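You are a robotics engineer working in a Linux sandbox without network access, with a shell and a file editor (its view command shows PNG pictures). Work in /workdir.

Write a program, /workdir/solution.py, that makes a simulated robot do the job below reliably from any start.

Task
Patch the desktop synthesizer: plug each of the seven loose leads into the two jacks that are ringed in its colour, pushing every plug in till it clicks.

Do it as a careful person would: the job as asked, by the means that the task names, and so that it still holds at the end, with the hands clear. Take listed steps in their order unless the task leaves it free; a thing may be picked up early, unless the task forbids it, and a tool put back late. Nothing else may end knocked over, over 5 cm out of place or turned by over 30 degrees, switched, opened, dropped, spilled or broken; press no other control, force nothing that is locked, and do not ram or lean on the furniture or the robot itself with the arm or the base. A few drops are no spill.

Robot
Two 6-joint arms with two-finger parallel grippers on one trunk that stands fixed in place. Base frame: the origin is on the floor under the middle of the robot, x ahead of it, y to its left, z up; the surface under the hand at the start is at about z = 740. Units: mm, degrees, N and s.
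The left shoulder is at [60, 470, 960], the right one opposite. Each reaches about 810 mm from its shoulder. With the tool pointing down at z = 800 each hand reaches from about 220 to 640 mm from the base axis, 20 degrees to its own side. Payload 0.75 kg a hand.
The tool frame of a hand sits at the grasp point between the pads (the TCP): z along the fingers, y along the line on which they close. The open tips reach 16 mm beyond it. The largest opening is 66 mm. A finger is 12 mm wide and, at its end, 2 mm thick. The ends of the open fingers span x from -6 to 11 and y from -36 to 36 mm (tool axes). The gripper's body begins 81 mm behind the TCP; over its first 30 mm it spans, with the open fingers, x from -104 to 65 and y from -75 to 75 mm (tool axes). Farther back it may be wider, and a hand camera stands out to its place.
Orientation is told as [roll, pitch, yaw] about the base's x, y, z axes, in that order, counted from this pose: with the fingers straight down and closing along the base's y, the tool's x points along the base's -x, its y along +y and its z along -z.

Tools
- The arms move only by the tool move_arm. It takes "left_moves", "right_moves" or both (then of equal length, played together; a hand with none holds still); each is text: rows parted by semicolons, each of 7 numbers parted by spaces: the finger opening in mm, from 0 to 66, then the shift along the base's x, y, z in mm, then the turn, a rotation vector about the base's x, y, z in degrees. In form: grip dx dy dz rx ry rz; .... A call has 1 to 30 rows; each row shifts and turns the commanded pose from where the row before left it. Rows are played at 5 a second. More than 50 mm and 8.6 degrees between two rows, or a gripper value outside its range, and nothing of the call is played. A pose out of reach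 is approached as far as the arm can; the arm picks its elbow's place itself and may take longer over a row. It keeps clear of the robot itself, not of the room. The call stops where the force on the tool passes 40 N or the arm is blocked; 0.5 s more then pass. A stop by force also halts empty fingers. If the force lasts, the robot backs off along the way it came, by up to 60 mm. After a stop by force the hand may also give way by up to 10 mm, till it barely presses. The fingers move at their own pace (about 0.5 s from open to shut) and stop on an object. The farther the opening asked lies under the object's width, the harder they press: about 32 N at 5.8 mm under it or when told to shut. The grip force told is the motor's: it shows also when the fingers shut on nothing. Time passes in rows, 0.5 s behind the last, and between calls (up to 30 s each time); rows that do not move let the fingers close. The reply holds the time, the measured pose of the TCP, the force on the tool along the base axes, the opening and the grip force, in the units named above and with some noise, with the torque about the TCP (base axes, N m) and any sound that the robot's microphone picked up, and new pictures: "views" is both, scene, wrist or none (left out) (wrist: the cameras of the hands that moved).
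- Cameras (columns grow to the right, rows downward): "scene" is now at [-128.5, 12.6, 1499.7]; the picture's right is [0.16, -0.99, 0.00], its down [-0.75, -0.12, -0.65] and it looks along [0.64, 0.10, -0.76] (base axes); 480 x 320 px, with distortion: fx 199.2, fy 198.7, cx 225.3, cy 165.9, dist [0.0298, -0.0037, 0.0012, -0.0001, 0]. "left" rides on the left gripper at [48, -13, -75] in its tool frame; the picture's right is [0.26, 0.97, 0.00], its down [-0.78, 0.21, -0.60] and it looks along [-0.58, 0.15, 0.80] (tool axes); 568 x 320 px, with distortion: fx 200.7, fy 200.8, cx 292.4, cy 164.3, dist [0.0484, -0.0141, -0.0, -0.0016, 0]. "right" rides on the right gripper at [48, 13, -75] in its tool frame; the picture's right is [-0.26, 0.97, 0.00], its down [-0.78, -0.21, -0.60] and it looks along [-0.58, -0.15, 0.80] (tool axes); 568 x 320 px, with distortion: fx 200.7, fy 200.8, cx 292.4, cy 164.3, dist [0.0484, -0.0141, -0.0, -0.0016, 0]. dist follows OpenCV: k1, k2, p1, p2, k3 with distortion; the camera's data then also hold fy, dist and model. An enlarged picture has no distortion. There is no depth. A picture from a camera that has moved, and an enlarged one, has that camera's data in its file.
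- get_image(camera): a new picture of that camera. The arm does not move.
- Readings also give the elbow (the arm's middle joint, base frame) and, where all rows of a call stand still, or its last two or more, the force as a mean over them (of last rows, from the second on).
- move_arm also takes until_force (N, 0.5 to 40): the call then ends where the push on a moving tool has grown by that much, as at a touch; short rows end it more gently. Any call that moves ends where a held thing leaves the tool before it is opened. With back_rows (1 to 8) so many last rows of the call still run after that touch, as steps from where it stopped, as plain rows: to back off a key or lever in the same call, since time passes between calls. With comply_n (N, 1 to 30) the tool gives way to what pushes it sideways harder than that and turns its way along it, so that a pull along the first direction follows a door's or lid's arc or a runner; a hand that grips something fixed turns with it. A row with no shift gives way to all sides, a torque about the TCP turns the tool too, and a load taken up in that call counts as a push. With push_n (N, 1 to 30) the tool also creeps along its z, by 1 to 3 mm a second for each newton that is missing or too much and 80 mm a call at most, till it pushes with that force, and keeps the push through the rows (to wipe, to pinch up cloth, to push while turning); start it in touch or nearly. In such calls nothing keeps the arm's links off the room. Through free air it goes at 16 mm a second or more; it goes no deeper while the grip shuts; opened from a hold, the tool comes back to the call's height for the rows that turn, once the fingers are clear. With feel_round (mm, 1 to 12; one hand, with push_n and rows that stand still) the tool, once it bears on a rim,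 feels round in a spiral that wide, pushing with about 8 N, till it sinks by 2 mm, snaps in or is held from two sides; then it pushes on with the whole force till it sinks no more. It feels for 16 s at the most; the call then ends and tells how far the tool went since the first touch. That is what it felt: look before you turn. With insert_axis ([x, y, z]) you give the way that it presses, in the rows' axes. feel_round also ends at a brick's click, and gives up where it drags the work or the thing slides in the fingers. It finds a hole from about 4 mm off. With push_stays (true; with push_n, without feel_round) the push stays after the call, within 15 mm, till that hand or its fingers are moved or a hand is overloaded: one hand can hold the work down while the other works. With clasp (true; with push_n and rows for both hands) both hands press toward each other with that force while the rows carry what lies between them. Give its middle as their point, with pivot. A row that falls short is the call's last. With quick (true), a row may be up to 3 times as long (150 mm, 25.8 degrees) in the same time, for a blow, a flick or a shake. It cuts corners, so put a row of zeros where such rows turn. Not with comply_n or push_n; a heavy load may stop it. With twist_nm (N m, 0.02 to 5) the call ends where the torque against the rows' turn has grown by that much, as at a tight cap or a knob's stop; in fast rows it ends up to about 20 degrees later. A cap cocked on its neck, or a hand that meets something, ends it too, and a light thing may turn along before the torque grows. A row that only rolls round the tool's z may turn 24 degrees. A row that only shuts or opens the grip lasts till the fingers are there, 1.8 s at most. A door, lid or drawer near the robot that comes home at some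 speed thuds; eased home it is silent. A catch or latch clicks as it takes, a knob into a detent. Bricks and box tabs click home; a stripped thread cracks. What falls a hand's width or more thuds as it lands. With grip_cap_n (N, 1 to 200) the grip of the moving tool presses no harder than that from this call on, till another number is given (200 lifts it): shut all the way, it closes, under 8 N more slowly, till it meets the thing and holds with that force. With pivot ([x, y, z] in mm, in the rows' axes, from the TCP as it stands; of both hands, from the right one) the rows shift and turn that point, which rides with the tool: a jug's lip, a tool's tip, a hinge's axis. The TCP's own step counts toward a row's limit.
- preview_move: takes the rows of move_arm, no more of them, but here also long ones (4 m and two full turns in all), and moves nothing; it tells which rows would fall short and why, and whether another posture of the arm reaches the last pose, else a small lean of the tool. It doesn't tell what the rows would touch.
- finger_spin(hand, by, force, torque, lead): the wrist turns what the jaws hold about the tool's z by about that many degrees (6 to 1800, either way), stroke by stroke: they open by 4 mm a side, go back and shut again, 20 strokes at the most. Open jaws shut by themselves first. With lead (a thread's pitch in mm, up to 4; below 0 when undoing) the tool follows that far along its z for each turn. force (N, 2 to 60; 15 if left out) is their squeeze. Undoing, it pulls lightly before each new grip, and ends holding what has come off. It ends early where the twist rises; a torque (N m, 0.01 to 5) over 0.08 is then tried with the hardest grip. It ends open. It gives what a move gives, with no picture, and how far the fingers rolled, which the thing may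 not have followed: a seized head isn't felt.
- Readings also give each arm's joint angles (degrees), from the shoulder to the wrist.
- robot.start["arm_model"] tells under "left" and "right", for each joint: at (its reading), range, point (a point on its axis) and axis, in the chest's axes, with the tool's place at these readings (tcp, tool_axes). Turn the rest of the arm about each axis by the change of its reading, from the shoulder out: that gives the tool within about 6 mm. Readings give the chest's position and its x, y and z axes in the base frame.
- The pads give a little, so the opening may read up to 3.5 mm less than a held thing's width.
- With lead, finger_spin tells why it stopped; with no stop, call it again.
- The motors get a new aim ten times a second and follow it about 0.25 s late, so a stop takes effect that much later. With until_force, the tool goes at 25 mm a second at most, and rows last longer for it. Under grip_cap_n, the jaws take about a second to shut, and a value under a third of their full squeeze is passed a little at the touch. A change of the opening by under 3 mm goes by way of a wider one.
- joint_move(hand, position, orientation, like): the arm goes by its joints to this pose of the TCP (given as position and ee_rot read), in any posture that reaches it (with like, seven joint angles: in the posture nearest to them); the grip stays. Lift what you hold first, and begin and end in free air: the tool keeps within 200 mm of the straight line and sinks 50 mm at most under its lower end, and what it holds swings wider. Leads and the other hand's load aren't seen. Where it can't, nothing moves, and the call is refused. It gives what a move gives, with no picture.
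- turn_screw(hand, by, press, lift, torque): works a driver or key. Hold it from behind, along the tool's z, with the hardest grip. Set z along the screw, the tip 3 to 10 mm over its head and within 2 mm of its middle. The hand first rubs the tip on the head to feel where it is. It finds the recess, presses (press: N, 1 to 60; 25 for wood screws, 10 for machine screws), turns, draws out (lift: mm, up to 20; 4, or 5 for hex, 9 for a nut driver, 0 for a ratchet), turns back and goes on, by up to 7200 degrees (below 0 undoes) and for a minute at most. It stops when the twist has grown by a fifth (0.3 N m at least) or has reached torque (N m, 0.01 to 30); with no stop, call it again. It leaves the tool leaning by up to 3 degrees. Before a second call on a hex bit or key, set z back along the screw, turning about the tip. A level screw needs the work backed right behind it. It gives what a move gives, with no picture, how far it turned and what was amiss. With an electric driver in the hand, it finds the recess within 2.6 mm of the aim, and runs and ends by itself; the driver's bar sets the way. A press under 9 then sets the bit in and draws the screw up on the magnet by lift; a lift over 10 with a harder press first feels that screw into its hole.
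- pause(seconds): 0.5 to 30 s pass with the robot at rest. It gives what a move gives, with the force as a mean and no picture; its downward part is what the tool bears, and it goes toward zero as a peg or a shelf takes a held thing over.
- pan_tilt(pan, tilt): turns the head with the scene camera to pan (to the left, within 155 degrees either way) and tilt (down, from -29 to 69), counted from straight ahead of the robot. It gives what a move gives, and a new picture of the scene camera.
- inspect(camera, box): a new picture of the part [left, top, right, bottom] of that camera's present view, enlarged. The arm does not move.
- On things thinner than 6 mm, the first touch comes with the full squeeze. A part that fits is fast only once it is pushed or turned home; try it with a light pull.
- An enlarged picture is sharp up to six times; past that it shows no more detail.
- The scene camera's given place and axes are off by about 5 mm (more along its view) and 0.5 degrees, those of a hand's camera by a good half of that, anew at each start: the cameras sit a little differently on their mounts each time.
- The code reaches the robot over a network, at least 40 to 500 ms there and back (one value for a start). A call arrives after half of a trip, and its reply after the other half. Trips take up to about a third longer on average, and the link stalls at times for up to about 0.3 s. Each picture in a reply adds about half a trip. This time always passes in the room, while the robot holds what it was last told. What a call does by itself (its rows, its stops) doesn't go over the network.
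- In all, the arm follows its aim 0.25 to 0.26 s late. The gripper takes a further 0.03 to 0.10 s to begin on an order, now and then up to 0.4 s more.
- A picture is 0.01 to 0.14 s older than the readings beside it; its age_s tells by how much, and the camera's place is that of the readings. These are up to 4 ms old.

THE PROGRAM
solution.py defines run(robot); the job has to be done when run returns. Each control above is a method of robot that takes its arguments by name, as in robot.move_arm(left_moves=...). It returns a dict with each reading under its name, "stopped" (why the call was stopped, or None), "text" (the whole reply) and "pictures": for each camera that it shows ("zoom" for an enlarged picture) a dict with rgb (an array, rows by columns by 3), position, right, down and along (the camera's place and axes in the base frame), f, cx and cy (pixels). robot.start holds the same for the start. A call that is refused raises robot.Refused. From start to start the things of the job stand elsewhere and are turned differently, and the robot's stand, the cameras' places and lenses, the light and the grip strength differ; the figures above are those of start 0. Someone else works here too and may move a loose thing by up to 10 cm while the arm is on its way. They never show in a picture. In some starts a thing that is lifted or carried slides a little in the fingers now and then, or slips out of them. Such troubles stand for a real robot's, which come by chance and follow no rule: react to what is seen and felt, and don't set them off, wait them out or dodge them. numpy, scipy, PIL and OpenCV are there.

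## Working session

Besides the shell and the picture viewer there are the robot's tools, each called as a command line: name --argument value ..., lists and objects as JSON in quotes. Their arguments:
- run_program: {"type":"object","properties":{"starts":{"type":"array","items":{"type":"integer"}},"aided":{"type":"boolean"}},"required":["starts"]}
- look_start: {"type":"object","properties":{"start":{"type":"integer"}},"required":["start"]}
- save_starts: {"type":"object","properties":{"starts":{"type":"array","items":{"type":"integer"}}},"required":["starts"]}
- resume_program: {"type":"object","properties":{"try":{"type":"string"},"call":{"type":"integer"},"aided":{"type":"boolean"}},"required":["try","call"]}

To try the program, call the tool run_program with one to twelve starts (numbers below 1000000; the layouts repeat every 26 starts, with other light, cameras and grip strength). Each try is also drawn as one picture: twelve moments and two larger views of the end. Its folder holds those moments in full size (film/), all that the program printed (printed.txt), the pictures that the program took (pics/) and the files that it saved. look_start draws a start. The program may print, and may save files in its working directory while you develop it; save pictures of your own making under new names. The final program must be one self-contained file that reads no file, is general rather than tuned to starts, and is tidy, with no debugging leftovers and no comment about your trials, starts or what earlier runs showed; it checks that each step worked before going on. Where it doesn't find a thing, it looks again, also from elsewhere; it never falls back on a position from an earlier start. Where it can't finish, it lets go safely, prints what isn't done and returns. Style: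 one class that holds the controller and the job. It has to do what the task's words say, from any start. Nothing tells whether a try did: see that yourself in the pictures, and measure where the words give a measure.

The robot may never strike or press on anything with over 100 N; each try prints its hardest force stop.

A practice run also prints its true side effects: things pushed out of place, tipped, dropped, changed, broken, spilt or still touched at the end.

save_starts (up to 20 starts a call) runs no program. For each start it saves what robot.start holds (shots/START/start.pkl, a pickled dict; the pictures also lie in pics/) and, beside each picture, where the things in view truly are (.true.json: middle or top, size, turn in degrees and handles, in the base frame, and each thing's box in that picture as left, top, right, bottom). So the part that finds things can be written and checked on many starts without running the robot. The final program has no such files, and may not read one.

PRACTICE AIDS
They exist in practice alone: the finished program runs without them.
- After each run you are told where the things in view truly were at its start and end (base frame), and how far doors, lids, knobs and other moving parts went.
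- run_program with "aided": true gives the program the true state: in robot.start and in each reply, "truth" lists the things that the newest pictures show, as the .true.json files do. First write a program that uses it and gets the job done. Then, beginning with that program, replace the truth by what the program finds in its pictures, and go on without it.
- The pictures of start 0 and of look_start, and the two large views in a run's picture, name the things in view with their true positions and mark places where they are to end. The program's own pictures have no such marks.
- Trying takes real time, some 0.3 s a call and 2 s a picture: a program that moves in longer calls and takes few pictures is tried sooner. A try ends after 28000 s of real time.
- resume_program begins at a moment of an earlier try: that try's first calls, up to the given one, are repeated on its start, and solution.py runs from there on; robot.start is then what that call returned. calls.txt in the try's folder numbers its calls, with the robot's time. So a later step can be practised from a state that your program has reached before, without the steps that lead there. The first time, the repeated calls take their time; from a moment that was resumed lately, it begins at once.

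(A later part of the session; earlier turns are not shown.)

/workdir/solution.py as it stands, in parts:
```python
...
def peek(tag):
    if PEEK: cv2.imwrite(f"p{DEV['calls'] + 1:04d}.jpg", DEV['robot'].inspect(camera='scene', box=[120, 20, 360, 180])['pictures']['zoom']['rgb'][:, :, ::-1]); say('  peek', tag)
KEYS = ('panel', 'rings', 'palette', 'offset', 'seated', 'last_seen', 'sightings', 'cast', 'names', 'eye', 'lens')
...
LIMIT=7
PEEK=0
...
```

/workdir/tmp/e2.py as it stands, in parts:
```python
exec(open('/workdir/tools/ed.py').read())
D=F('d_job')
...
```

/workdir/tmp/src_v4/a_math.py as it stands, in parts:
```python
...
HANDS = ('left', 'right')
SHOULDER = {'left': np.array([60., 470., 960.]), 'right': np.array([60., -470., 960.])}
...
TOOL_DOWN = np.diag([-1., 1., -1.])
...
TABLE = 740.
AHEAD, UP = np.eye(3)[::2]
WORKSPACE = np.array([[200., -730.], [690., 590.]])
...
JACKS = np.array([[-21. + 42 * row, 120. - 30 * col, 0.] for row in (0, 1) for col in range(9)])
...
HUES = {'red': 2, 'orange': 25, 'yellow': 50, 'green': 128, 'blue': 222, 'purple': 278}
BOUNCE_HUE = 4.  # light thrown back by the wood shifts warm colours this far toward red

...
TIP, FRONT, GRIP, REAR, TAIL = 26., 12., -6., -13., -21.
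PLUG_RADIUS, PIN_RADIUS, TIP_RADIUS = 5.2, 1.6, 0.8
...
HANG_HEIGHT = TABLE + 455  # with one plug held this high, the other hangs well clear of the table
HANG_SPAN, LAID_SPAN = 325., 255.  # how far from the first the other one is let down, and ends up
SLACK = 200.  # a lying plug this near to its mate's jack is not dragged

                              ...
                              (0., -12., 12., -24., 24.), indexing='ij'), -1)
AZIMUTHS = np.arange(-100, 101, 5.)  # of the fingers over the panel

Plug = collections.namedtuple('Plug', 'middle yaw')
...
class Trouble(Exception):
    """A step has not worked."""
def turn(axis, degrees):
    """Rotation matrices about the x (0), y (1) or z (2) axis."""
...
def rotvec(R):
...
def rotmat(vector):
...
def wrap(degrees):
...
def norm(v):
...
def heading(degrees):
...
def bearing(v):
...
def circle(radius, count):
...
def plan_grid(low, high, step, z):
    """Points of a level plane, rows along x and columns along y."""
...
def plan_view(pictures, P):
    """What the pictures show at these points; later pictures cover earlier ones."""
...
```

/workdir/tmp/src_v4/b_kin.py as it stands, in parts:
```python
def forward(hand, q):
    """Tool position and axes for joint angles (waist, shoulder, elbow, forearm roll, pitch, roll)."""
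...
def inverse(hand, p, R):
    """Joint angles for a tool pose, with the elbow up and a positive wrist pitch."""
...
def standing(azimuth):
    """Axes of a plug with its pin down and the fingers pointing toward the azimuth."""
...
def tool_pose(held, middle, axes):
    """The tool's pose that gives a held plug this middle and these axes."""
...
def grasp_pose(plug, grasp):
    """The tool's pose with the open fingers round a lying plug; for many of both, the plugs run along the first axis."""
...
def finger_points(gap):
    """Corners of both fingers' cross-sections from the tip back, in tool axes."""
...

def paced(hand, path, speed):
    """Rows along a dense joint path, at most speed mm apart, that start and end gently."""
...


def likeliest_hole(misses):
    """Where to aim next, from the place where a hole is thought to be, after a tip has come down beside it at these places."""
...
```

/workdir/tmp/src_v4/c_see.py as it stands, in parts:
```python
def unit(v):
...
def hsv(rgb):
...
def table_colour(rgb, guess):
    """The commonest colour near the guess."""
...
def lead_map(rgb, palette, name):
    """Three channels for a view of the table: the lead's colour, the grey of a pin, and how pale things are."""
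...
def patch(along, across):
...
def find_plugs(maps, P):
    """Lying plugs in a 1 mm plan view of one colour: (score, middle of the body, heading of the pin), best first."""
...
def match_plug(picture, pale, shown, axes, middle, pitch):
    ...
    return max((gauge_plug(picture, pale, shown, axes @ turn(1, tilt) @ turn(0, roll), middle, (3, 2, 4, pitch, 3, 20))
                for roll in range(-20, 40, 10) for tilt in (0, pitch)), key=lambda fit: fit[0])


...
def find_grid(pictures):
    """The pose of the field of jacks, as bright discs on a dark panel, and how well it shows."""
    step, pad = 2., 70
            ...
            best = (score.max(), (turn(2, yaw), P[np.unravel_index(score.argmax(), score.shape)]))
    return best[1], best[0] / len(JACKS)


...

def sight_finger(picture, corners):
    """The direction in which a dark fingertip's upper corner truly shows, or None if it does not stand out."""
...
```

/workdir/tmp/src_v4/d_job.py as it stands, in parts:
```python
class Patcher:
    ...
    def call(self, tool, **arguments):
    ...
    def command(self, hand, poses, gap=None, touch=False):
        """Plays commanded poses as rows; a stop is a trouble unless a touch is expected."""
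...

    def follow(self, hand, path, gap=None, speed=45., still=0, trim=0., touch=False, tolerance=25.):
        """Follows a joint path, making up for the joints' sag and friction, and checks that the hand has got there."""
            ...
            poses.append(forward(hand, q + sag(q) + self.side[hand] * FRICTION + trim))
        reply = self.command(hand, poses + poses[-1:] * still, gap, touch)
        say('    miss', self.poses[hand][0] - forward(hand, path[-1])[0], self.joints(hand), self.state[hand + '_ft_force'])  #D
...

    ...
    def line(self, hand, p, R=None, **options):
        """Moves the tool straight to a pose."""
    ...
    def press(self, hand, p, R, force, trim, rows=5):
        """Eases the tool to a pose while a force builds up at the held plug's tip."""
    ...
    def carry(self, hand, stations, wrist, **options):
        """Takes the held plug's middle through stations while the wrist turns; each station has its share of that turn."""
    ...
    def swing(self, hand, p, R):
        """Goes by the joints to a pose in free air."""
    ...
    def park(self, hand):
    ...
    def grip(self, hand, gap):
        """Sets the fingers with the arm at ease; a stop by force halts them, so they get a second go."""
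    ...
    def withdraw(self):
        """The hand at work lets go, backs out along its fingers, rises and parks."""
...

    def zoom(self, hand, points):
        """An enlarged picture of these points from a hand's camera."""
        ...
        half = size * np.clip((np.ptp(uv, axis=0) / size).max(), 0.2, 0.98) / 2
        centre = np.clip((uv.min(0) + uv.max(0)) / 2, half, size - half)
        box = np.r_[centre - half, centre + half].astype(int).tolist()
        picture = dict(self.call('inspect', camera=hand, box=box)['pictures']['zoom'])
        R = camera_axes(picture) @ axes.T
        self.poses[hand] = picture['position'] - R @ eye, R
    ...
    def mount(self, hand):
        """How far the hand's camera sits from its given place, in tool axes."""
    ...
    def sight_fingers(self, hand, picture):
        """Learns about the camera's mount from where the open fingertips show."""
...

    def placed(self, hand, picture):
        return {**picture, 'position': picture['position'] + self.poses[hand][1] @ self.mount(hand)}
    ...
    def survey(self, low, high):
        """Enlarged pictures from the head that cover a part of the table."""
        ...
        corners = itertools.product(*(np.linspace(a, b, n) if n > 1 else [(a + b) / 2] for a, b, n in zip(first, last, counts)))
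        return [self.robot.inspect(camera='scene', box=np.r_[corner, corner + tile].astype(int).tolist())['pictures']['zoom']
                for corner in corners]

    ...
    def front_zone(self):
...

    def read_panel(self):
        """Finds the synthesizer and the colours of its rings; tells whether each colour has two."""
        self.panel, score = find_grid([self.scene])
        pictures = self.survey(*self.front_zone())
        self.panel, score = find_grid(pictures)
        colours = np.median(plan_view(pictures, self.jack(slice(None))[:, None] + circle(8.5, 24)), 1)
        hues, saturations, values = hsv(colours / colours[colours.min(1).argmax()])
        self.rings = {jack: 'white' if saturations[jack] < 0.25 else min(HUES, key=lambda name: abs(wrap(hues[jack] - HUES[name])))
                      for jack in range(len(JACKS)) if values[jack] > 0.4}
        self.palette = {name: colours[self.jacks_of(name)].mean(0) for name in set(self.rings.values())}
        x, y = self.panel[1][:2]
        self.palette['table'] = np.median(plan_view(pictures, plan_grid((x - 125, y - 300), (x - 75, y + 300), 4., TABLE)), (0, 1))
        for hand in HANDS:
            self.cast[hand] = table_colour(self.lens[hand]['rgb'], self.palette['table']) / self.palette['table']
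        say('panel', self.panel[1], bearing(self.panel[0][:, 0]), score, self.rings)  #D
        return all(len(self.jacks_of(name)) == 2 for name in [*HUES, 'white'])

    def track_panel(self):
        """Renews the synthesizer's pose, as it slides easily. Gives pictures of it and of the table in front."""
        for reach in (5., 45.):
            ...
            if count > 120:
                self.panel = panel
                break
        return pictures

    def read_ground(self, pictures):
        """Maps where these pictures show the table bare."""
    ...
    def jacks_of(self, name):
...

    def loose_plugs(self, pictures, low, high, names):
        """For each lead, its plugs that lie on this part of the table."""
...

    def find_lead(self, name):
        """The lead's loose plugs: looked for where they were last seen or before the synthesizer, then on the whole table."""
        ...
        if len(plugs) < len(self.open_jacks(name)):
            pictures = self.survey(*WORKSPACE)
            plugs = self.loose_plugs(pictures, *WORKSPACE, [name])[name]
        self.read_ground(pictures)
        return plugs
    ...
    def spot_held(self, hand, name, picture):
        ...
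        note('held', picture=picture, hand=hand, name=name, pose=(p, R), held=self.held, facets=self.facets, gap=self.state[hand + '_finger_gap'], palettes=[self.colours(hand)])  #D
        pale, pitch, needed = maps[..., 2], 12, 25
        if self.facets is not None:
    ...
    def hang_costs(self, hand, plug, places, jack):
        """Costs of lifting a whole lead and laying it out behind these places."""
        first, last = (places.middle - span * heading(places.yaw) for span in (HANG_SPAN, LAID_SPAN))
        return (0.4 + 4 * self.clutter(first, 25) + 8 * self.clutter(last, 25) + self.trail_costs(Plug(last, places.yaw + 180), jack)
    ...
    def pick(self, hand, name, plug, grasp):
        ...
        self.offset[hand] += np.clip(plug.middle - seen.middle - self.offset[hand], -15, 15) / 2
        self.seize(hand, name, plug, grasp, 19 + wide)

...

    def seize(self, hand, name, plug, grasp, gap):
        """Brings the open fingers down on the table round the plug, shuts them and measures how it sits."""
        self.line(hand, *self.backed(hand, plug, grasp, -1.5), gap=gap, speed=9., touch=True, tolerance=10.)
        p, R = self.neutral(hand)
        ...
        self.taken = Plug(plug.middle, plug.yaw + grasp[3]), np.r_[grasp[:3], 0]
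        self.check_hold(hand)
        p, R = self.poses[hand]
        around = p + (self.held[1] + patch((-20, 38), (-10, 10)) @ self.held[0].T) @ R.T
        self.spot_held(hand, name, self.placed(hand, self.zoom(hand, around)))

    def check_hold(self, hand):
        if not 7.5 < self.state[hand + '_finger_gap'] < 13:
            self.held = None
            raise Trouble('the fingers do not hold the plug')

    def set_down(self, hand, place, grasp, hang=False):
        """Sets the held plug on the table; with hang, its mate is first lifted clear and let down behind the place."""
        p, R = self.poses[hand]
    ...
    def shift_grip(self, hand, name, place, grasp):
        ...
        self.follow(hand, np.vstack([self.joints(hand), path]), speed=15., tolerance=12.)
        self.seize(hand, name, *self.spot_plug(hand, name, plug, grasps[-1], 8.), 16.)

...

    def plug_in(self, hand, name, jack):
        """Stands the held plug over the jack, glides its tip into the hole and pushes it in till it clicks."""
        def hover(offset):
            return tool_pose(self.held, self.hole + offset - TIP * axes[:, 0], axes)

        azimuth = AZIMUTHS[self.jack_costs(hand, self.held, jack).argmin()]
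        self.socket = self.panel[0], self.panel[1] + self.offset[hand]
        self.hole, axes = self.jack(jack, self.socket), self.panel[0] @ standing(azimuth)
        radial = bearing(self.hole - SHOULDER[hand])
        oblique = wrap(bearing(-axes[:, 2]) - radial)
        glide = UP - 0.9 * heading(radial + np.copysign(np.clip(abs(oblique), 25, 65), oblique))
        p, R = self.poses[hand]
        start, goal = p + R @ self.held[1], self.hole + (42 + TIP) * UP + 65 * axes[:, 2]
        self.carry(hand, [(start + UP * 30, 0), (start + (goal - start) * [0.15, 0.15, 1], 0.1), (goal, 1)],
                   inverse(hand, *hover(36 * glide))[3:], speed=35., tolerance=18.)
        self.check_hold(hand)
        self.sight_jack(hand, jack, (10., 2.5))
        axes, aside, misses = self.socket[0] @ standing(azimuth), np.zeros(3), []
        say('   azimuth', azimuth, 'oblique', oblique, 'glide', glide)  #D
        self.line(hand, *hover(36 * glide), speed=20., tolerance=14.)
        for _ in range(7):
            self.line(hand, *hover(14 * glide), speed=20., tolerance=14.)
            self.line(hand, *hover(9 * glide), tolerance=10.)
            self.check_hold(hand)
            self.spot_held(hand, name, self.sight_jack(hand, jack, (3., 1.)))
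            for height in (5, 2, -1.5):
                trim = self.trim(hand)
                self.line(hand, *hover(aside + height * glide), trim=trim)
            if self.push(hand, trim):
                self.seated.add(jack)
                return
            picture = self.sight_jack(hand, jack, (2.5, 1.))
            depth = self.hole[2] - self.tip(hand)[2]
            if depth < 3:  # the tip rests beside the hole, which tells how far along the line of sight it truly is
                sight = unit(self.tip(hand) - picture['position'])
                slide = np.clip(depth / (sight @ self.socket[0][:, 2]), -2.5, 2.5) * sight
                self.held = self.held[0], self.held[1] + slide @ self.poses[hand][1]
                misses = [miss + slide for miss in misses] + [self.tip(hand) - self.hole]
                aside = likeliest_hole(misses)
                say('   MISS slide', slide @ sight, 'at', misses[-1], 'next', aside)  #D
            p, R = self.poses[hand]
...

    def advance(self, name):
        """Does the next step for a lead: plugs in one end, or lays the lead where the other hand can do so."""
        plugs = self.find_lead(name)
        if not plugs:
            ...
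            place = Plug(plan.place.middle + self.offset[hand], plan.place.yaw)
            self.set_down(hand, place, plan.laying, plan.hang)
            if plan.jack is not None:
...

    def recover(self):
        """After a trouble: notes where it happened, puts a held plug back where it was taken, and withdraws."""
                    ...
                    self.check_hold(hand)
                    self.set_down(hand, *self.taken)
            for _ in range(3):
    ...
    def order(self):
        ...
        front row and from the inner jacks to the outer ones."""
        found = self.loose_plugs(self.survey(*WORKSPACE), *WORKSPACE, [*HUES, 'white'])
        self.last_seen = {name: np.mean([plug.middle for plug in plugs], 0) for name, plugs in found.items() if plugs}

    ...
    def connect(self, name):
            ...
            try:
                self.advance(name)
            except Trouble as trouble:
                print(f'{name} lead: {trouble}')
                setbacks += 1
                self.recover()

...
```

```bash
cd /workdir && cat > tmp/e1.py <<'EOF'
exec(open('/workdir/tools/ed.py').read())
A=F('a_math')
A.sub("HANG_SPAN, LAID_SPAN = 325., 255.  # how far from the first the other one is let down, and ends up\nSLACK = 200.",
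      "HANG_SPAN, LAID_SPAN = 325., 300.  # how far the hand draws a hanging lead out, and how far apart its plugs then lie\nSLACK = 215.")
A.sub("AZIMUTHS = np.arange(-100, 101, 5.)  # of the fingers over the panel\n",
      "AZIMUTHS = np.arange(-100, 101, 5.)  # of the fingers over the panel\n"
      "PUSHES = ((7, 0), (11, 0), (15, 0), (20, 0), (20, 5), (20, -5), (26, 0), (30, 0))  # force, and angle to rock a plug that jams\n")
A.save()
B=F('b_kin')
B.func('paced','''
def paced(hand, path, speed, ease):
    """Rows along a dense joint path, at most speed mm apart, that gather and lose speed over about ease rows."""
    p, R = forward(hand, path)
    steps = np.max([norm(np.diff(p, axis=0)) / speed, norm(rotvec(R[1:] @ np.swapaxes(R[:-1], 1, 2))) / 8,
                    abs(np.diff(path, axis=0)).max(1) / 11], 0)
    done = np.r_[0, np.cumsum(steps + 1e-9)]
    k = np.arange(int(np.ceil(done[-1] + 0.65 * ease)))
    share = np.minimum(np.minimum(k + 1, 0.5 + 0.75 * k[::-1]) / ease, 1)
    marks = np.cumsum(share) / share.sum() * done[-1]
    return np.stack([np.interp(marks, done, joint) for joint in path.T], -1)
''')
B.save()
C=F('c_see')
C.sub("for roll in range(-20, 40, 10) for tilt in (0, pitch)), key","for roll in range(-20, 40, 10) for tilt in (0, pitch, 2 * pitch)), key")
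C.sub('''def sight_finger(''','''def hole_shows(pictures, centre):
    """Whether a jack shows empty: a black hole in a grey nut."""
    hole = plan_view(pictures, plan_grid(centre - 1.5, centre + 1.6, 0.5, centre[2])).max(2).min()
    _, saturation, value = hsv(np.median(plan_view(pictures, centre + circle(3.4, 16)[None]), (0, 1)))
    return hole < 0.2 * value and saturation < 0.4


def sight_finger(''')
C.save()
D=F('d_job')
D.sub("speed=45., still=0, trim=0., touch=False, tolerance=25.):","speed=45., ease=1.67, trim=0., touch=False, tolerance=25.):")
D.sub("paced(hand, path, speed):","paced(hand, path, speed, ease):")
D.sub("reply = self.command(hand, poses + poses[-1:] * still, gap, touch)","reply = self.command(hand, poses, gap, touch)")
D.sub('''    def placed(self''','''    def calibrate(self, hand):
        """Looks at the hand's own fingertips, half open and nearly shut."""
        for gap in (50., 20.):
            self.grip(hand, gap)
            p, R = self.poses[hand]
            self.sight_fingers(hand, self.zoom(hand, p + finger_points(gap + 28)[:, 2] @ R.T))
        say('mount', hand, self.mount(hand))  #D

    def placed(self''')
D.method('read_panel','''
    def read_panel(self):
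        """Finds the synthesizer and the colours of its rings; tells whether each colour has two."""
        self.panel = find_grid([self.scene])
        self.panel = find_grid(pictures := self.survey(*self.front_zone()))
        colours = np.median(plan_view(pictures, self.jack(slice(None))[:, None] + circle(8.5, 24)), 1)
        hues, saturations, values = hsv(colours / np.maximum(colours[colours.min(1).argmax()], 1))
        self.rings = {jack: 'white' if saturations[jack] < 0.25 else min(HUES, key=lambda name: abs(wrap(hues[jack] - HUES[name])))
                      for jack in range(len(JACKS)) if values[jack] > 0.4}
        self.palette = {name: colours[self.jacks_of(name)].mean(0) for name in set(self.rings.values())}
        x, y = self.panel[1][:2]
        self.palette['table'] = np.median(plan_view(pictures, plan_grid((x - 125, y - 300), (x - 75, y + 300), 4., TABLE)), (0, 1))
        for hand in HANDS:
            self.cast[hand] = table_colour(self.lens[hand]['rgb'], self.palette['table']) / self.palette['table']
        say('panel', self.panel[1], bearing(self.panel[0][:, 0]), self.rings)  #D
        return all(len(self.jacks_of(name)) == 2 for name in LEADS)
''')
D.sub('''"""Renews the synthesizer's pose, as it slides easily. Gives pictures of it and of the table in front."""''',
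      '''"""Renews the synthesizer's pose, as it slides easily, and checks that no plug has come out again.
        Gives pictures of it and of the table in front."""''')
D.sub('''                self.panel = panel
                break
''','''                self.panel = panel
                say('  EMPTY', [jack for jack in self.seated if hole_shows(pictures, self.jack(jack))])  #D
                self.seated = {jack for jack in self.seated if not hole_shows(pictures, self.jack(jack))}
                break
''')
D.method('loose_plugs','''
    def plausible(self, name, middle, eye):
        """Whether a loose plug of this lead can lie here: not behind the synthesizer's outline, and within its cable's reach."""
        axes, origin = self.panel
        u, v, _ = (middle + (eye - middle) * (origin[2] - middle[2]) / (eye[2] - middle[2]) - origin) @ axes
        return not (-49 < u < 100 and abs(v) < 150) and all(
            norm(middle - self.jack(jack)) < 350 for jack in self.seated.intersection(self.jacks_of(name)))

    def loose_plugs(self, pictures, zone, name, palette=None, least_score=0.5):
        """The lead's plugs that lie on this part of the table."""
        P = plan_grid(*zone, 1., TABLE + PLUG_RADIUS)
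        found = [candidate for candidate in find_plugs(lead_map(plan_view(pictures, P), palette or self.palette, name), P)
                 if self.plausible(name, candidate[1], pictures[0]['position'])]
        say('  seen', name, [(round(s, 2), m.round(), round(yaw)) for s, m, yaw in found])  #D
        return [Plug(middle, yaw) for score, middle, yaw in found if score > least_score][:len(self.open_jacks(name))]

    def scan(self, name):
        """Looks for a lead's plugs with the hands' cameras, from several places above the table."""
        for hand, (x, y) in itertools.product(HANDS, ((280., 220.), (430., 330.))):
            self.busy = hand
            self.swing(hand, np.array([x, np.copysign(y, SHOULDER[hand][1]), 950.]), TOOL_DOWN)
            self.grip(hand, 66.)
            size = np.array(self.lens[hand]['rgb'].shape[1::-1]) // 2
            pictures = [self.placed(hand, self.enlarge(hand, size * corner, size)) for corner in np.ndindex(2, 2)]
            draw_plan(pictures, *WORKSPACE)  #D
            self.withdraw()
            if plugs := self.loose_plugs(pictures, WORKSPACE, name, self.colours(hand)):
                return [Plug(plug.middle - self.offset[hand], plug.yaw) for plug in plugs]
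''')
D.method('find_lead','''
    def find_lead(self, name, doubt):
        """The lead's loose plugs: looked for where they were last seen or before the synthesizer, then on the whole table,
        then, and also in doubt, from elsewhere."""
        pictures, zone = self.track_panel(), self.front_zone()
        draw_plan(pictures, *zone)  #D
        if name in self.last_seen:
            zone = np.clip(self.last_seen.pop(name)[:2] + [[-95, -150], [95, 150]], *WORKSPACE)
            pictures += self.survey(*zone)
        plugs = self.loose_plugs(pictures, zone, name)
        if len(plugs) < len(self.open_jacks(name)):
            pictures = self.survey(*WORKSPACE)
            plugs = self.loose_plugs(pictures, WORKSPACE, name)
        self.read_ground(pictures)
        if doubt or not plugs:
            plugs = self.scan(name) or plugs or self.loose_plugs(pictures, WORKSPACE, name, least_score=0.33)
        return plugs
''')
D.sub('''    def zoom(self, hand, points):''','''    def enlarge(self, camera, corner, size):
        box = np.r_[corner, corner + size].astype(int).tolist()
        return dict(self.robot.inspect(camera=camera, box=box)['pictures']['zoom'])

    def zoom(self, hand, points):''')
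D.sub('''        centre = np.clip((uv.min(0) + uv.max(0)) / 2, half, size - half)
        box = np.r_[centre - half, centre + half].astype(int).tolist()
        picture = dict(self.call('inspect', camera=hand, box=box)['pictures']['zoom'])
''','''        picture = self.enlarge(hand, np.clip((uv.min(0) + uv.max(0)) / 2, half, size - half) - half, 2 * half)
''')
D.sub('''        return [self.robot.inspect(camera='scene', box=np.r_[corner, corner + tile].astype(int).tolist())['pictures']['zoom']
                for corner in corners]''','''        return [self.enlarge('scene', corner, tile) for corner in corners]''')
D.sub("pale, pitch, needed = maps[..., 2], 12, 25","pale, pitch, needed = maps[..., 2], 12, 36")
D.sub('''        first, last = (places.middle - span * heading(places.yaw) for span in (HANG_SPAN, LAID_SPAN))''',
      '''        first, last = (places.middle - span * heading(places.yaw) for span in (HANG_SPAN + 35, LAID_SPAN))''')
D.sub("speed=9., touch=True, tolerance=10.)","speed=9., touch=True, tolerance=14.)")
D.sub('''"""Brings the open fingers down on the table round the plug, shuts them and measures how it sits."""''','''"""Brings the open fingers down on the table round the plug and shuts them."""''')
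D.sub("def seize(self, hand, name, plug, grasp, gap):","def seize(self, hand, plug, grasp, gap):")
D.sub("self.seize(hand, name, plug, grasp, 19 + wide)","self.seize(hand, plug, grasp, 19 + wide)")
D.sub("self.seize(hand, name, *self.spot_plug(","self.seize(hand, *self.spot_plug(")
D.sub('''        self.check_hold(hand)
        p, R = self.poses[hand]
        around = p + (self.held[1] + patch((-20, 38), (-10, 10)) @ self.held[0].T) @ R.T
        self.spot_held(hand, name, self.placed(hand, self.zoom(hand, around)))
''','''        self.check_hold(hand)

    def gauge_hold(self, hand, name):
        """Measures how a plug that has just been taken sits; where it does not show well, again a little higher up."""
        for _ in range(2):
            p, R = self.poses[hand]
            around = p + (self.held[1] + patch((-20, 38), (-10, 10)) @ self.held[0].T) @ R.T
            self.spot_held(hand, name, self.placed(hand, self.zoom(hand, around)))
            if self.facets is not None:
                break
            self.line(hand, p + 25 * UP, speed=20.)
''')
D.method('set_down','''
    def lay_out(self, hand, name, place, wrist):
        """Lifts the whole lead, lets the held plug's mate down behind the place and draws the cable out taut toward it.
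        Does so again, farther from the table's edge, till the mate shows lying well."""
        way, arc = heading(place.yaw), np.radians(np.arange(0, 91, 15))
        for shift in (0, 20, 40):
            p, R = self.poses[hand]
            start, below = p + R @ self.held[1], place.middle - HANG_SPAN * way + shift * AHEAD
            self.carry(hand, [(np.r_[start[:2], HANG_HEIGHT], 0)], wrist, speed=20., ease=4.)
            peek('lifted')  #D
            self.carry(hand, [(np.r_[below[:2], HANG_HEIGHT], 1)], wrist, speed=28., ease=5.5, tolerance=35.)
            self.check_hold(hand)
            peek('over'); peek('over'); peek('over')  #D
            self.carry(hand, [(below + (place.middle - below) * np.sin(a) + (30 + 290 * np.cos(a)) * UP, 0) for a in arc],
                       wrist, speed=22.)
            self.check_hold(hand)
            zone = np.clip((place.middle - LAID_SPAN * way)[:2] + [[-100, -110], [100, 110]], *WORKSPACE)
            pictures = self.survey(*zone)
            draw_plan(pictures, *zone)  #D
            for mate in self.loose_plugs(pictures, zone, name):
                cost = min(self.pick_costs(other, mate).min() for other in HANDS) + 10 * self.clutter(mate.middle[None], 15)[0]
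                say('   MATE', shift, (mate.middle - place.middle + LAID_SPAN * way + self.offset[hand]) @ turn(2, place.yaw), wrap(mate.yaw - place.yaw + 180), 'cost', cost)  #D
                if cost < 9:
                    return

    def move_over(self, hand, place, wrist):
        """Takes the held plug to just above a place on the table."""
        p, R = self.poses[hand]
        start = p + R @ self.held[1]
        level = start[2] + 60
        self.carry(hand, [(np.r_[start[:2], level], 0), (np.r_[place.middle[:2], level], 1), (place.middle + UP * 30, 1)],
                   wrist, speed=30.)
        self.check_hold(hand)

    def set_down(self, hand, name, place, grasp, hang=False):
        """Sets the held plug on the table; with hang, the whole lead is laid out anew behind it."""
        p, R = grasp_pose(place, grasp)
        wrist = inverse(hand, p + UP * 30, R)[3:]
        if hang:
            self.lay_out(hand, name, place, wrist)
        else:
            self.move_over(hand, place, wrist)
        for height in (4, -3, -10):
            self.line(hand, p + height * UP, R, speed=12., touch=True, tolerance=18.)
            if self.poses[hand][0][2] > p[2] + height + 2:
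                break
''')
D.method('push','''
    def depth(self, hand):
        return self.hole[2] - self.tip(hand)[2]

    def push(self, hand, trim):
        """Pushes the held plug down harder and harder for as long as its pin is in the hole, and home once it has clicked.
        Tells whether it has."""
        (p, R), tip, clicked = self.poses[hand], self.tip(hand), False
        for force, angle in PUSHES:
            rock, sunk = rotmat(R[:, 1] * angle * (not clicked)), tip[2] - self.tip(hand)[2]
            pivot = np.r_[tip[:2], self.hole[2] + sunk]
            reply = self.press(hand, pivot + rock @ (p - pivot) - (sunk + 2.5) * UP, rock @ R, -force * UP, trim, rows=3)
            say('   push', force, angle, (self.tip(hand) - self.hole) @ self.panel[0], self.state[hand + '_ft_force'])  #D
            if clicked or (force > 10 and self.depth(hand) < 3.5):
                break
            clicked = 'snap' in str(reply.get('heard'))
        return clicked
''')
D.method('plug_in','''
    def plug_in(self, hand, name, jack):
        """Stands the held plug over the jack, glides its tip into the hole and pushes it in till it clicks."""
        def hover(offset):
            return tool_pose(self.held, self.hole + offset - TIP * axes[:, 0], axes)

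        self.gauge_hold(hand, name)
        azimuth = AZIMUTHS[self.jack_costs(hand, self.held, jack).argmin()]
        self.socket = self.panel[0], self.panel[1] + self.offset[hand]
        self.hole, axes = self.jack(jack, self.socket), self.panel[0] @ standing(azimuth)
        radial = bearing(self.hole - SHOULDER[hand])
        oblique = wrap(bearing(-axes[:, 2]) - radial)
        glide = UP - 0.9 * heading(radial + np.copysign(np.clip(abs(oblique), 25, 65), oblique))
        p, R = self.poses[hand]
        start, goal = p + R @ self.held[1], self.hole + (42 + TIP) * UP + 65 * axes[:, 2]
        self.carry(hand, [(start + UP * 30, 0), (start + (goal - start) * [0.15, 0.15, 1], 0.1), (goal, 1)],
                   inverse(hand, *hover(36 * glide))[3:], speed=35., tolerance=18.)
        self.check_hold(hand)
        self.sight_jack(hand, jack, (10., 2.5))
        axes, across, aside = self.socket[0] @ standing(azimuth), unit(np.cross(UP, glide)), np.zeros(3)
        misses, drifts, jams = [], [0.], 0
        say('   azimuth', azimuth, 'oblique', oblique, 'glide', glide)  #D
        self.line(hand, *hover(36 * glide), speed=20., tolerance=14.)
        while len(misses) < 6 and jams < 2:
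            self.line(hand, *hover(14 * glide), speed=20., tolerance=14.)
            self.line(hand, *hover(9 * glide), tolerance=10.)
            self.check_hold(hand)
            self.spot_held(hand, name, self.sight_jack(hand, jack, (3., 1.)))
            for height in (5, 2, -1.5):
                trim = self.trim(hand)
                self.line(hand, *hover(aside + (height + 0.8) * glide - 0.8 * UP), trim=trim)
            if self.push(hand, trim):
                self.seated.add(jack)
                return
            picture = self.sight_jack(hand, jack, (2.5, 1.))
            depth = self.depth(hand)
            if depth < 6:  # the tip rests beside the hole, which tells how far along the line of sight it truly is
                sight = unit(self.tip(hand) - picture['position'])
                slide = np.clip(depth / (sight @ self.socket[0][:, 2]), -3, 3) * sight
                drifts.append((self.tip(hand) - self.hole - aside) @ across)
                self.held = self.held[0], self.held[1] + slide @ self.poses[hand][1]
                misses = [miss + slide for miss in misses] + [self.tip(hand) - self.hole]
                aside = likeliest_hole(misses) - np.clip(np.mean(drifts), -2, 2) * across
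                say('   MISS slide', slide @ sight, 'at', misses[-1], 'next', aside)  #D
            else:
                jams += 1
                say('   JAM', depth)  #D
            p, R = self.poses[hand]
            self.line(hand, p + UP * (depth + 10), R, speed=8.)
        raise Trouble('the plug has not clicked in')
''')
D.sub('''    def advance(self, name):''','''    def advance(self, name, doubt):''')
D.sub("plugs = self.find_lead(name)","plugs = self.find_lead(name, doubt)")
D.sub("self.set_down(hand, place, plan.laying, plan.hang)","self.set_down(hand, name, place, plan.laying, plan.hang)")
D.sub("def recover(self):","def recover(self, name):")
D.sub("self.set_down(hand, *self.taken)","self.set_down(hand, name, *self.taken)")
D.sub('''        found = self.loose_plugs(self.survey(*WORKSPACE), *WORKSPACE, [*HUES, 'white'])
''','''        pictures = self.survey(*WORKSPACE)
        found = {name: self.loose_plugs(pictures, WORKSPACE, name) for name in LEADS}
''')
D.sub("self.advance(name)","self.advance(name, doubt=setbacks == 2)")
D.sub("self.recover()","self.recover(name)")
D.sub("except Trouble as trouble:","except (Trouble, self.robot.Refused) as trouble:")
D.method('run','''
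    def prepare(self):
        """Parks the hands and looks for the synthesizer, with the head turned otherwise where it does not show well."""
        for hand in HANDS:
            self.park(hand)
            self.calibrate(hand)
        for pan, tilt in ((0, 52), (-8, 46), (8, 57)):
            self.scene = self.call('pan_tilt', pan=pan, tilt=tilt)['pictures']['scene']
            if restore(self): return  #D
            if self.read_panel():
                return
        raise Trouble('its ringed jacks are not to be seen')

    def run(self):
        try:
            self.prepare()
        except (Trouble, self.robot.Refused) as trouble:
            print(f'The synthesizer is not patched: {trouble}')
            return
        names = self.order()
        names = self.names = self.__dict__.get('names') or names  #D
        names = names[:LIMIT]  #D
        for _ in range(2):
            for name in names:
                self.connect(name)
            keep(self, 'pass')  #D
            pictures = self.track_panel()
            draw_plan(pictures, *self.front_zone())  #D
            names = [name for name in names if self.open_jacks(name)]
            if not names:
                break
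        keep(self, 'end')  #D
        print(f"Not fully plugged in: {', '.join(names)}" if names else 'All seven leads are plugged in.')
''')
D.save()
A=F('a_math'); A.sub("BOUNCE_HUE =","LEADS = (*HUES, 'white')\nBOUNCE_HUE ="); A.save()
C=F('c_see')
C.sub('''as bright discs on a dark panel, and how well it shows."""''','''as bright discs on a dark panel."""''')
C.sub("return best[1], best[0] / len(JACKS)","return best[1]")
C.save()
EOF
python3 tmp/e1.py && ./mk.py peek=1 && grep -n "still=" src/*.py; sed -i 's/names, *self.ground//' /dev/null; python3 - <<'EOF'
exec(open('/workdir/tools/lib.py').read())
q=np.array([0,20,110,0,40,0.]); 
for sp,e,d in ((45,1.67,3),(45,1.67,100),(20,4,450),(28,5.5,500),(28,5.5,20)):
    p,R=forward('right',q); path=inverse('right',p+np.linspace(0,1,25)[:,None]*[0,d,0],np.tile(R,(25,1,1)))
    print(norm(np.diff(np.vstack([p,forward('right',paced('right',path,sp,e))[0]]),axis=0)).round())
EOF
```

```text
[2. 1.]
[23. 38. 28. 11.]
[ 5. 10. 15. 21. 21. 21. 21. 21. 21. 21. 21. 21. 21. 21. 21. 21. 21. 21. 21. 21. 21. 18. 14.  9.  5.  2.]
[ 6. 11. 17. 22. 28. 30. 30. 30. 30. 30. 30. 30. 30. 30. 31. 30. 21. 11.  7.  9.  9.  7.  3.]
[3. 6. 6. 4. 1.]sed: couldn't edit /dev/null: not a regular file
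```

```bash
cd /workdir && python3 - <<'EOF'
exec(open('/workdir/tools/ed.py').read())
D=F('d_job')
D.sub('''        pictures, zone = self.track_panel(), self.front_zone()
''','''        doubt = doubt or (PEEK and name == 'white' and name in self.last_seen)  #D
        pictures, zone = self.track_panel(), self.front_zone()
''')
D.save()
Z=F('z_dev'); Z.sub("box=[120, 20, 360, 180]","box=[105, 70, 345, 230]"); Z.save()
EOF
./mk.py peek=1 && python3 -m pyflakes solution.py 2>/dev/null | head; sed -i 's/J.loose_plugs(S\[.tiles.\],\*WORKSPACE,names)/{n:J.loose_plugs(S["tiles"],WORKSPACE,n) for n in names}/' tools/t_plan.py; timeout 500 python3 tools/t_plan.py 5 2>&1 | cut -c1-200
```

```text
===== 5
panel [410. -12. 783.] -4.5 {0: 'red', 1: 'green', 3: 'blue', 5: 'green', 6: 'purple', 8: 'white', 10: 'yellow', 11: 'red', 12: 'orange', 13: 'yellow', 14: 'blue', 15: 'orange', 16: 'purple', 17: 'whi
['blue', 'orange', 'yellow', 'purple', 'white', 'red', 'green']
  track [-3.9  1.1  0. ] [ 0.1 -0.   0.9] 598
  EMPTY []
blue 2
 PLAN 0.98 right (273,9)@100 [ 40. 180.   0.   0.] jack 14 | pick 0.7 trail 0.1 seat [0.2 0.3]
 PLAN 2.92 right (314,16)@100 [ 15. 180. -12.   0.] jack 3 via (313,95)@86 [ 15. 180.   0.   0.]  | pick 0.4 reach 0.0 travel 0.0 lay 0.0 turn 0.3 bare 0.1 move 0.6 pass 2.9 seat 1.0
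orange 2
 PLAN 0.84 left (441,295)@10 [ 40. 180.   0.   0.] jack 12 | pick 0.1 trail 0.5 seat [0.3 0.4]
 PLAN 1.15 left (447,250)@9 [ 40. 180.   0.   0.] jack 15 | pick 0.0 trail 0.0 seat [1.1 1.5]
yellow 2
 PLAN 0.64 left (507,340)@10 [ 40. 180.   0.   0.] jack 10 | pick 0.1 trail 0.4 seat [0.2 0.3]
 PLAN 1.67 left (513,300)@10 [ 40. 180.   0.   0.] jack 13 | pick 0.0 trail 0.0 seat [1.6 2.1]
purple 2
 PLAN 3.27 left (363,218)@10 [ 35. 180.   0.  24.] jack 6 via (297,-154)@-94 [ 35. 180.   0.   0.] HANG | pick 0.8 reach 0.0 travel 0.9 lay 0.0 turn 0.0 bare 0.0 move 0.6 pass 2.5 seat 1.1
 PLAN 0.26 right (316,145)@86 [ 40. 180.   0.   0.] jack 16 | pick 0.1 trail 0.0 seat [0.2 0.3]
white 2
 PLAN 2.27 right (290,-342)@-170 [  0. 180.   0.   0.] jack 17 via (289,-279)@-94 [  0. 180.   0.   0.] HANG | pick 0.2 reach 0.0 travel 0.1 lay 0.0 turn 0.0 bare 0.1 move 1.3 pass 1.7 seat 0.1
 PLAN 2.22 right (308,20)@86 [ 15. 180.   0.   0.] jack 8 via (288,-53)@101 [ 15. 180.   0.   0.]  | pick 0.0 reach 0.0 travel 0.0 lay 0.1 turn 0.2 bare 0.1 move 0.5 pass 2.5 seat 0.9
red 2
 PLAN 5.98 right (317,-450)@-160 [ 0.  0.  0. 12.] jack None via (289,-279)@-94 [0. 0. 0. 0.] HANG | pick 0.3 reach 0.0 travel 0.0 lay 0.0 turn 0.5 bare 0.1 move 2.5 pass 2.6 seat 1.1
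 PLAN 2.14 right (289,-279)@-94 [ 40. 180.   0.   0.] jack 0 | pick 0.1 trail 1.0 seat [1.1 1.3]
 PLAN 2.99 left (308,20)@86 [ 15. 180.   0.   0.] jack 11 via (319,195)@71 [ 15. 180.   0.   0.]  | pick 0.0 reach 0.0 travel 0.0 lay 0.0 turn 0.0 bare 0.0 move 1.5 pass 2.5 seat 1.0
green 2
 PLAN 5.34 right (435,-261)@-158 [  0. 180.  12.  12.] jack 5 via (289,-279)@-94 [  0. 180.   0.   0.] HANG | pick 1.7 reach 0.0 travel 0.1 lay 0.0 turn 0.0 bare 0.1 move 1.4 pass 3.2 seat 1.6
 PLAN 2.56 left (308,20)@86 [  0. 180.   0.   0.] jack 1 via (313,95)@71 [  0. 180.   0.   0.]  | pick 0.0 reach 0.0 travel 0.0 lay 0.0 turn 0.1 bare 0.1 move 0.5 pass 3.0 seat 1.4
t 1.6673202514648438
```

run_program --starts '[31,45,29,37]'

```text
start 31: the program ran to its end; ended at 1301 s after 1479 calls; force stops 2, the hardest at 41 N; side effects: none; picture: runs/028_start31/film.png
truly, at the start (base frame, mm): red bay lead middle [388.0, -447.0, 744.0]; red jack plug middle [312.0, -495.0, 745.0], turned 162.0 degrees; red jack plug middle [299.0, -457.0, 745.0], turned 176.0 degrees; yellow bay lead middle [404.0, 297.0, 751.0]; yellow jack plug middle [486.0, 332.0, 745.0], turned -22.0 degrees; yellow jack plug middle [492.0, 293.0, 745.0], turned -41.0 degrees; green bay lead middle [485.0, -210.0, 750.0]; green jack plug middle [415.0, -266.0, 745.0], turned 173.0 degrees; green jack plug middle [398.0, -230.0, 745.0], turned 174.0 degrees; blue bay lead middle [296.0, -73.0, 744.0]; blue jack plug middle [256.0, 7.0, 745.0], turned 66.0 degrees; blue jack plug middle [295.0, 17.0, 745.0], turned 79.0 degrees; purple bay lead middle [263.0, 182.0, 743.0]; purple jack plug middle [347.0, 213.0, 745.0], turned -6.0 degrees; purple jack plug middle [353.0, 174.0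, 745.0], turned 4.0 degrees; orange bay lead middle [338.0, 253.0, 748.0]
truly, at the end (base frame, mm): red bay lead middle [381.0, 52.0, 811.0]; yellow bay lead middle [366.0, -6.0, 781.0]; yellow jack plug middle [323.0, 99.0, 745.0], turned 11.0 degrees; yellow jack plug middle [387.0, -67.0, 790.0], turned -118.0 degrees; green bay lead middle [300.0, 32.0, 774.0]; green jack plug middle [212.0, -23.0, 688.0], turned 92.0 degrees; green jack plug middle [373.0, 77.0, 792.0], turned 63.0 degrees; blue bay lead middle [303.0, -27.0, 767.0]; blue jack plug middle [407.0, -45.0, 792.0], turned 55.0 degrees; purple bay lead middle [371.0, -92.0, 806.0]; purple jack plug middle [403.0, -105.0, 792.0], turned 151.0 degrees; purple jack plug middle [363.0, -72.0, 792.0], turned -180.0 degrees; orange bay lead middle [406.0, -41.0, 805.0]; orange jack plug middle [411.0, 15.0, 792.0], turned 3.0 degrees; orange jack plug middle [405.0, -75.0, 794.0], turned -164.0 degrees; white bay lead middle [378.0, -141.0, 805.0]
blue lead: no loose plug is to be seen
blue lead: no loose plug is to be seen
blue lead: no loose plug is to be seen
blue lead: no loose plug is to be seen
orange lead: the plug is not where it was seen
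yellow lead: the plug does not show clearly
yellow lead: the plug does not show clearly
yellow lead: the plug does not show clearly
yellow lead: the plug does not show clearly
purple lead: stopped in row 3 (left hand): the force on the tool passed its limit at 41 N (the readings are fr
green lead: the plug is not where it was seen
green lead: the plug is not where it was seen
green lead: the plug is not where it was seen
green lead: the plug is not where it was seen
blue lead: no loose plug is to be seen
blue lead: no loose plug is to be seen
blue lead: no loose plug is to be seen
blue lead: no loose plug is to be seen
yellow lead: the plug is not where it was seen
yellow lead: the plug is not where it was seen
yellow lead: the plug is not where it was seen
yellow lead: the plug is not where it was seen
green lead: the plug is not where it was seen
green lead: the plug is not where it was seen
green lead: the plug is not where it was seen
green lead: the plug is not where it was seen
Not fully plugged in: blue, yellow, green
1479 == end t=1301.1 real=4944 seated=[0, 1, 6, 8, 11, 12, 14, 15, 16, 17]

start 45: the program ran to its end; ended at 1410 s after 1037 calls; force stops 3, the hardest at 48 N; side effects: none; picture: runs/028_start45/film.png
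truly, at the start (base frame, mm): red bay lead middle [402.0, -575.0, 744.0]; red jack plug middle [324.0, -620.0, 745.0], turned 160.0 degrees; red jack plug middle [312.0, -581.0, 745.0], turned 173.0 degrees; yellow bay lead middle [349.0, 127.0, 743.0]; yellow jack plug middle [433.0, 160.0, 745.0], turned -10.0 degrees; yellow jack plug middle [439.0, 120.0, 745.0], turned -6.0 degrees; green bay lead middle [458.0, -333.0, 750.0]; green jack plug middle [370.0, -349.0, 745.0], turned 151.0 degrees; green jack plug middle [372.0, -309.0, 745.0], turned 155.0 degrees; blue bay lead middle [243.0, -109.0, 744.0]; blue jack plug middle [250.0, -19.0, 745.0], turned 74.0 degrees; purple bay lead middle [233.0, 140.0, 743.0]; purple jack plug middle [321.0, 123.0, 745.0], turned -46.0 degrees; purple jack plug middle [305.0, 86.0, 745.0], turned -34.0 degrees; orange bay lead middle [318.0, 258.0, 751.0]; orange jack plug middle [402.0, 288.0, 745.0], turned -19.0 degrees
truly, at the end (base frame, mm): red bay lead middle [352.0, 12.0, 819.0]; yellow bay lead middle [343.0, -70.0, 802.0]; yellow jack plug middle [368.0, -113.0, 794.0], turned -63.0 degrees; yellow jack plug middle [374.0, -24.0, 792.0], turned -84.0 degrees; green bay lead middle [321.0, -50.0, 824.0]; green jack plug middle [324.0, -140.0, 792.0], turned -12.0 degrees; blue bay lead middle [334.0, -90.0, 798.0]; blue jack plug middle [366.0, -143.0, 792.0], turned 110.0 degrees; purple bay lead middle [372.0, -127.0, 797.0]; purple jack plug middle [322.0, -171.0, 792.0], turned 3.0 degrees; purple jack plug middle [336.0, -7.0, 789.0], turned -134.0 degrees; orange bay lead middle [364.0, -129.0, 805.0]; orange jack plug middle [370.0, -83.0, 792.0], turned -94.0 degrees; orange jack plug middle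 [364.0, -173.0, 792.0], turned 180.0 degrees; white bay lead middle [346.0, -252.0, 803.0]; white jack plug middle [361.0, -233.0, 792.0], turned 44.0 degrees
blue lead: the hand is held back
blue lead: the plug does not show clearly
purple lead: the hand is held back
purple lead: the hand is held back
purple lead: no loose plug is to be seen
purple lead: no loose plug is to be seen
red lead: the hand is held back
purple lead: no loose plug is to be seen
purple lead: no loose plug is to be seen
purple lead: no loose plug is to be seen
purple lead: no loose plug is to be seen
Not fully plugged in: purple
1037 == end t=1408.1 real=4891 seated=[0, 1, 3, 5, 6, 8, 10, 11, 12, 13, 14, 15, 17]

start 29: the program ran to its end; ended at 841 s after 694 calls; force stops 3, the hardest at 40 N; side effects: none; picture: runs/028_start29/film.png
truly, at the start (base frame, mm): red bay lead middle [535.0, -437.0, 743.0]; red jack plug middle [444.0, -434.0, 746.0], turned -15.0 degrees; red jack plug middle [456.0, -392.0, 745.0], turned 151.0 degrees; yellow bay lead middle [310.0, 345.0, 750.0]; yellow jack plug middle [400.0, 345.0, 745.0], turned -46.0 degrees; yellow jack plug middle [391.0, 306.0, 745.0], turned -43.0 degrees; green bay lead middle [536.0, -307.0, 750.0]; green jack plug middle [449.0, -329.0, 745.0], turned 148.0 degrees; green jack plug middle [449.0, -289.0, 745.0], turned 150.0 degrees; blue bay lead middle [294.0, 31.0, 744.0]; blue jack plug middle [362.0, 90.0, 745.0], turned 29.0 degrees; purple bay lead middle [370.0, 207.0, 743.0]; purple jack plug middle [457.0, 228.0, 745.0], turned -21.0 degrees; purple jack plug middle [458.0, 188.0, 745.0], turned -9.0 degrees; orange bay lead middle [291.0, 458.0, 745.0]; orange jack plug middle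 [376.0, 429.0, 745.0], turned -68.0 degrees
truly, at the end (base frame, mm): red bay lead middle [442.0, 90.0, 800.0]; yellow bay lead middle [465.0, 37.0, 801.0]; yellow jack plug middle [478.0, 89.0, 792.0], turned -98.0 degrees; yellow jack plug middle [479.0, -1.0, 794.0], turned -132.0 degrees; green bay lead middle [441.0, 35.0, 814.0]; green jack plug middle [438.0, -32.0, 792.0], turned 25.0 degrees; blue bay lead middle [445.0, -12.0, 797.0]; blue jack plug middle [480.0, -31.0, 792.0], turned -32.0 degrees; purple bay lead middle [447.0, -57.0, 811.0]; purple jack plug middle [438.0, -61.0, 792.0], turned -1.0 degrees; purple jack plug middle [481.0, -91.0, 792.0], turned -82.0 degrees; orange bay lead middle [470.0, 8.0, 805.0]; orange jack plug middle [480.0, -60.0, 792.0], turned 77.0 degrees; orange jack plug middle [479.0, 29.0, 792.0], turned -41.0 degrees; white bay lead middle [453.0, -112.0, 810.0]; white jack plug middle [481.0, -121.0, 792.0], turned -17.0 degrees
white lead: the plug is not where it was seen
All seven leads are plugged in.
 694 == end t=839.9 real=2712 seated=[0, 1, 3, 5, 6, 8, 10, 11, 12, 13, 14, 15, 16, 17]

start 37: the program ran to its end; ended at 1159 s after 864 calls; force stops 7, the hardest at 40 N; side effects: none; picture: runs/028_start37/film.png
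truly, at the start (base frame, mm): red bay lead middle [461.0, -419.0, 743.0]; red jack plug middle [381.0, -458.0, 745.0], turned 165.0 degrees; red jack plug middle [371.0, -420.0, 745.0], turned 178.0 degrees; yellow bay lead middle [389.0, 345.0, 750.0]; yellow jack plug middle [477.0, 359.0, 745.0], turned -39.0 degrees; yellow jack plug middle [475.0, 319.0, 745.0], turned -35.0 degrees; green bay lead middle [529.0, -207.0, 743.0]; green jack plug middle [447.0, -243.0, 745.0], turned 164.0 degrees; green jack plug middle [439.0, -204.0, 745.0], turned 168.0 degrees; blue bay lead middle [255.0, -79.0, 744.0]; blue jack plug middle [267.0, 10.0, 745.0], turned 32.0 degrees; blue jack plug middle [305.0, -4.0, 745.0], turned 45.0 degrees; purple jack plug middle [273.0, 231.0, 745.0], turned 171.0 degrees; purple jack plug middle [267.0, 192.0, 745.0], turned 173.0 degrees; orange bay lead middle [406.0, 373.0, 748.0]; orange jack plug middle [466.0, 439.0, 745.0], turned 0.0 degrees
truly, at the end (base frame, mm): red bay lead middle [393.0, 131.0, 805.0]; yellow bay lead middle [417.0, 80.0, 806.0]; yellow jack plug middle [429.0, 122.0, 792.0], turned -2.0 degrees; yellow jack plug middle [435.0, 32.0, 792.0], turned -77.0 degrees; green bay lead middle [388.0, 76.0, 807.0]; green jack plug middle [387.0, 119.0, 792.0], turned -180.0 degrees; green jack plug middle [395.0, -2.0, 794.0], turned 57.0 degrees; blue bay lead middle [417.0, 35.0, 801.0]; blue jack plug middle [437.0, 2.0, 792.0], turned 103.0 degrees; purple bay lead middle [406.0, -60.0, 804.0]; purple jack plug middle [442.0, -58.0, 792.0], turned 88.0 degrees; purple jack plug middle [398.0, -31.0, 792.0], turned -61.0 degrees; orange bay lead middle [403.0, 22.0, 804.0]; orange jack plug middle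 [439.0, -28.0, 792.0], turned -130.0 degrees; orange jack plug middle [433.0, 62.0, 792.0], turned -104.0 degrees; white bay lead middle [433.0, -71.0, 825.0]
white lead: the plug is not where it was seen
white lead: the fingers do not hold the plug
All seven leads are plugged in.
 864 == end t=1157.9 real=4256 seated=[0, 1, 3, 5, 6, 8, 10, 11, 12, 13, 14, 15, 16, 17]
```

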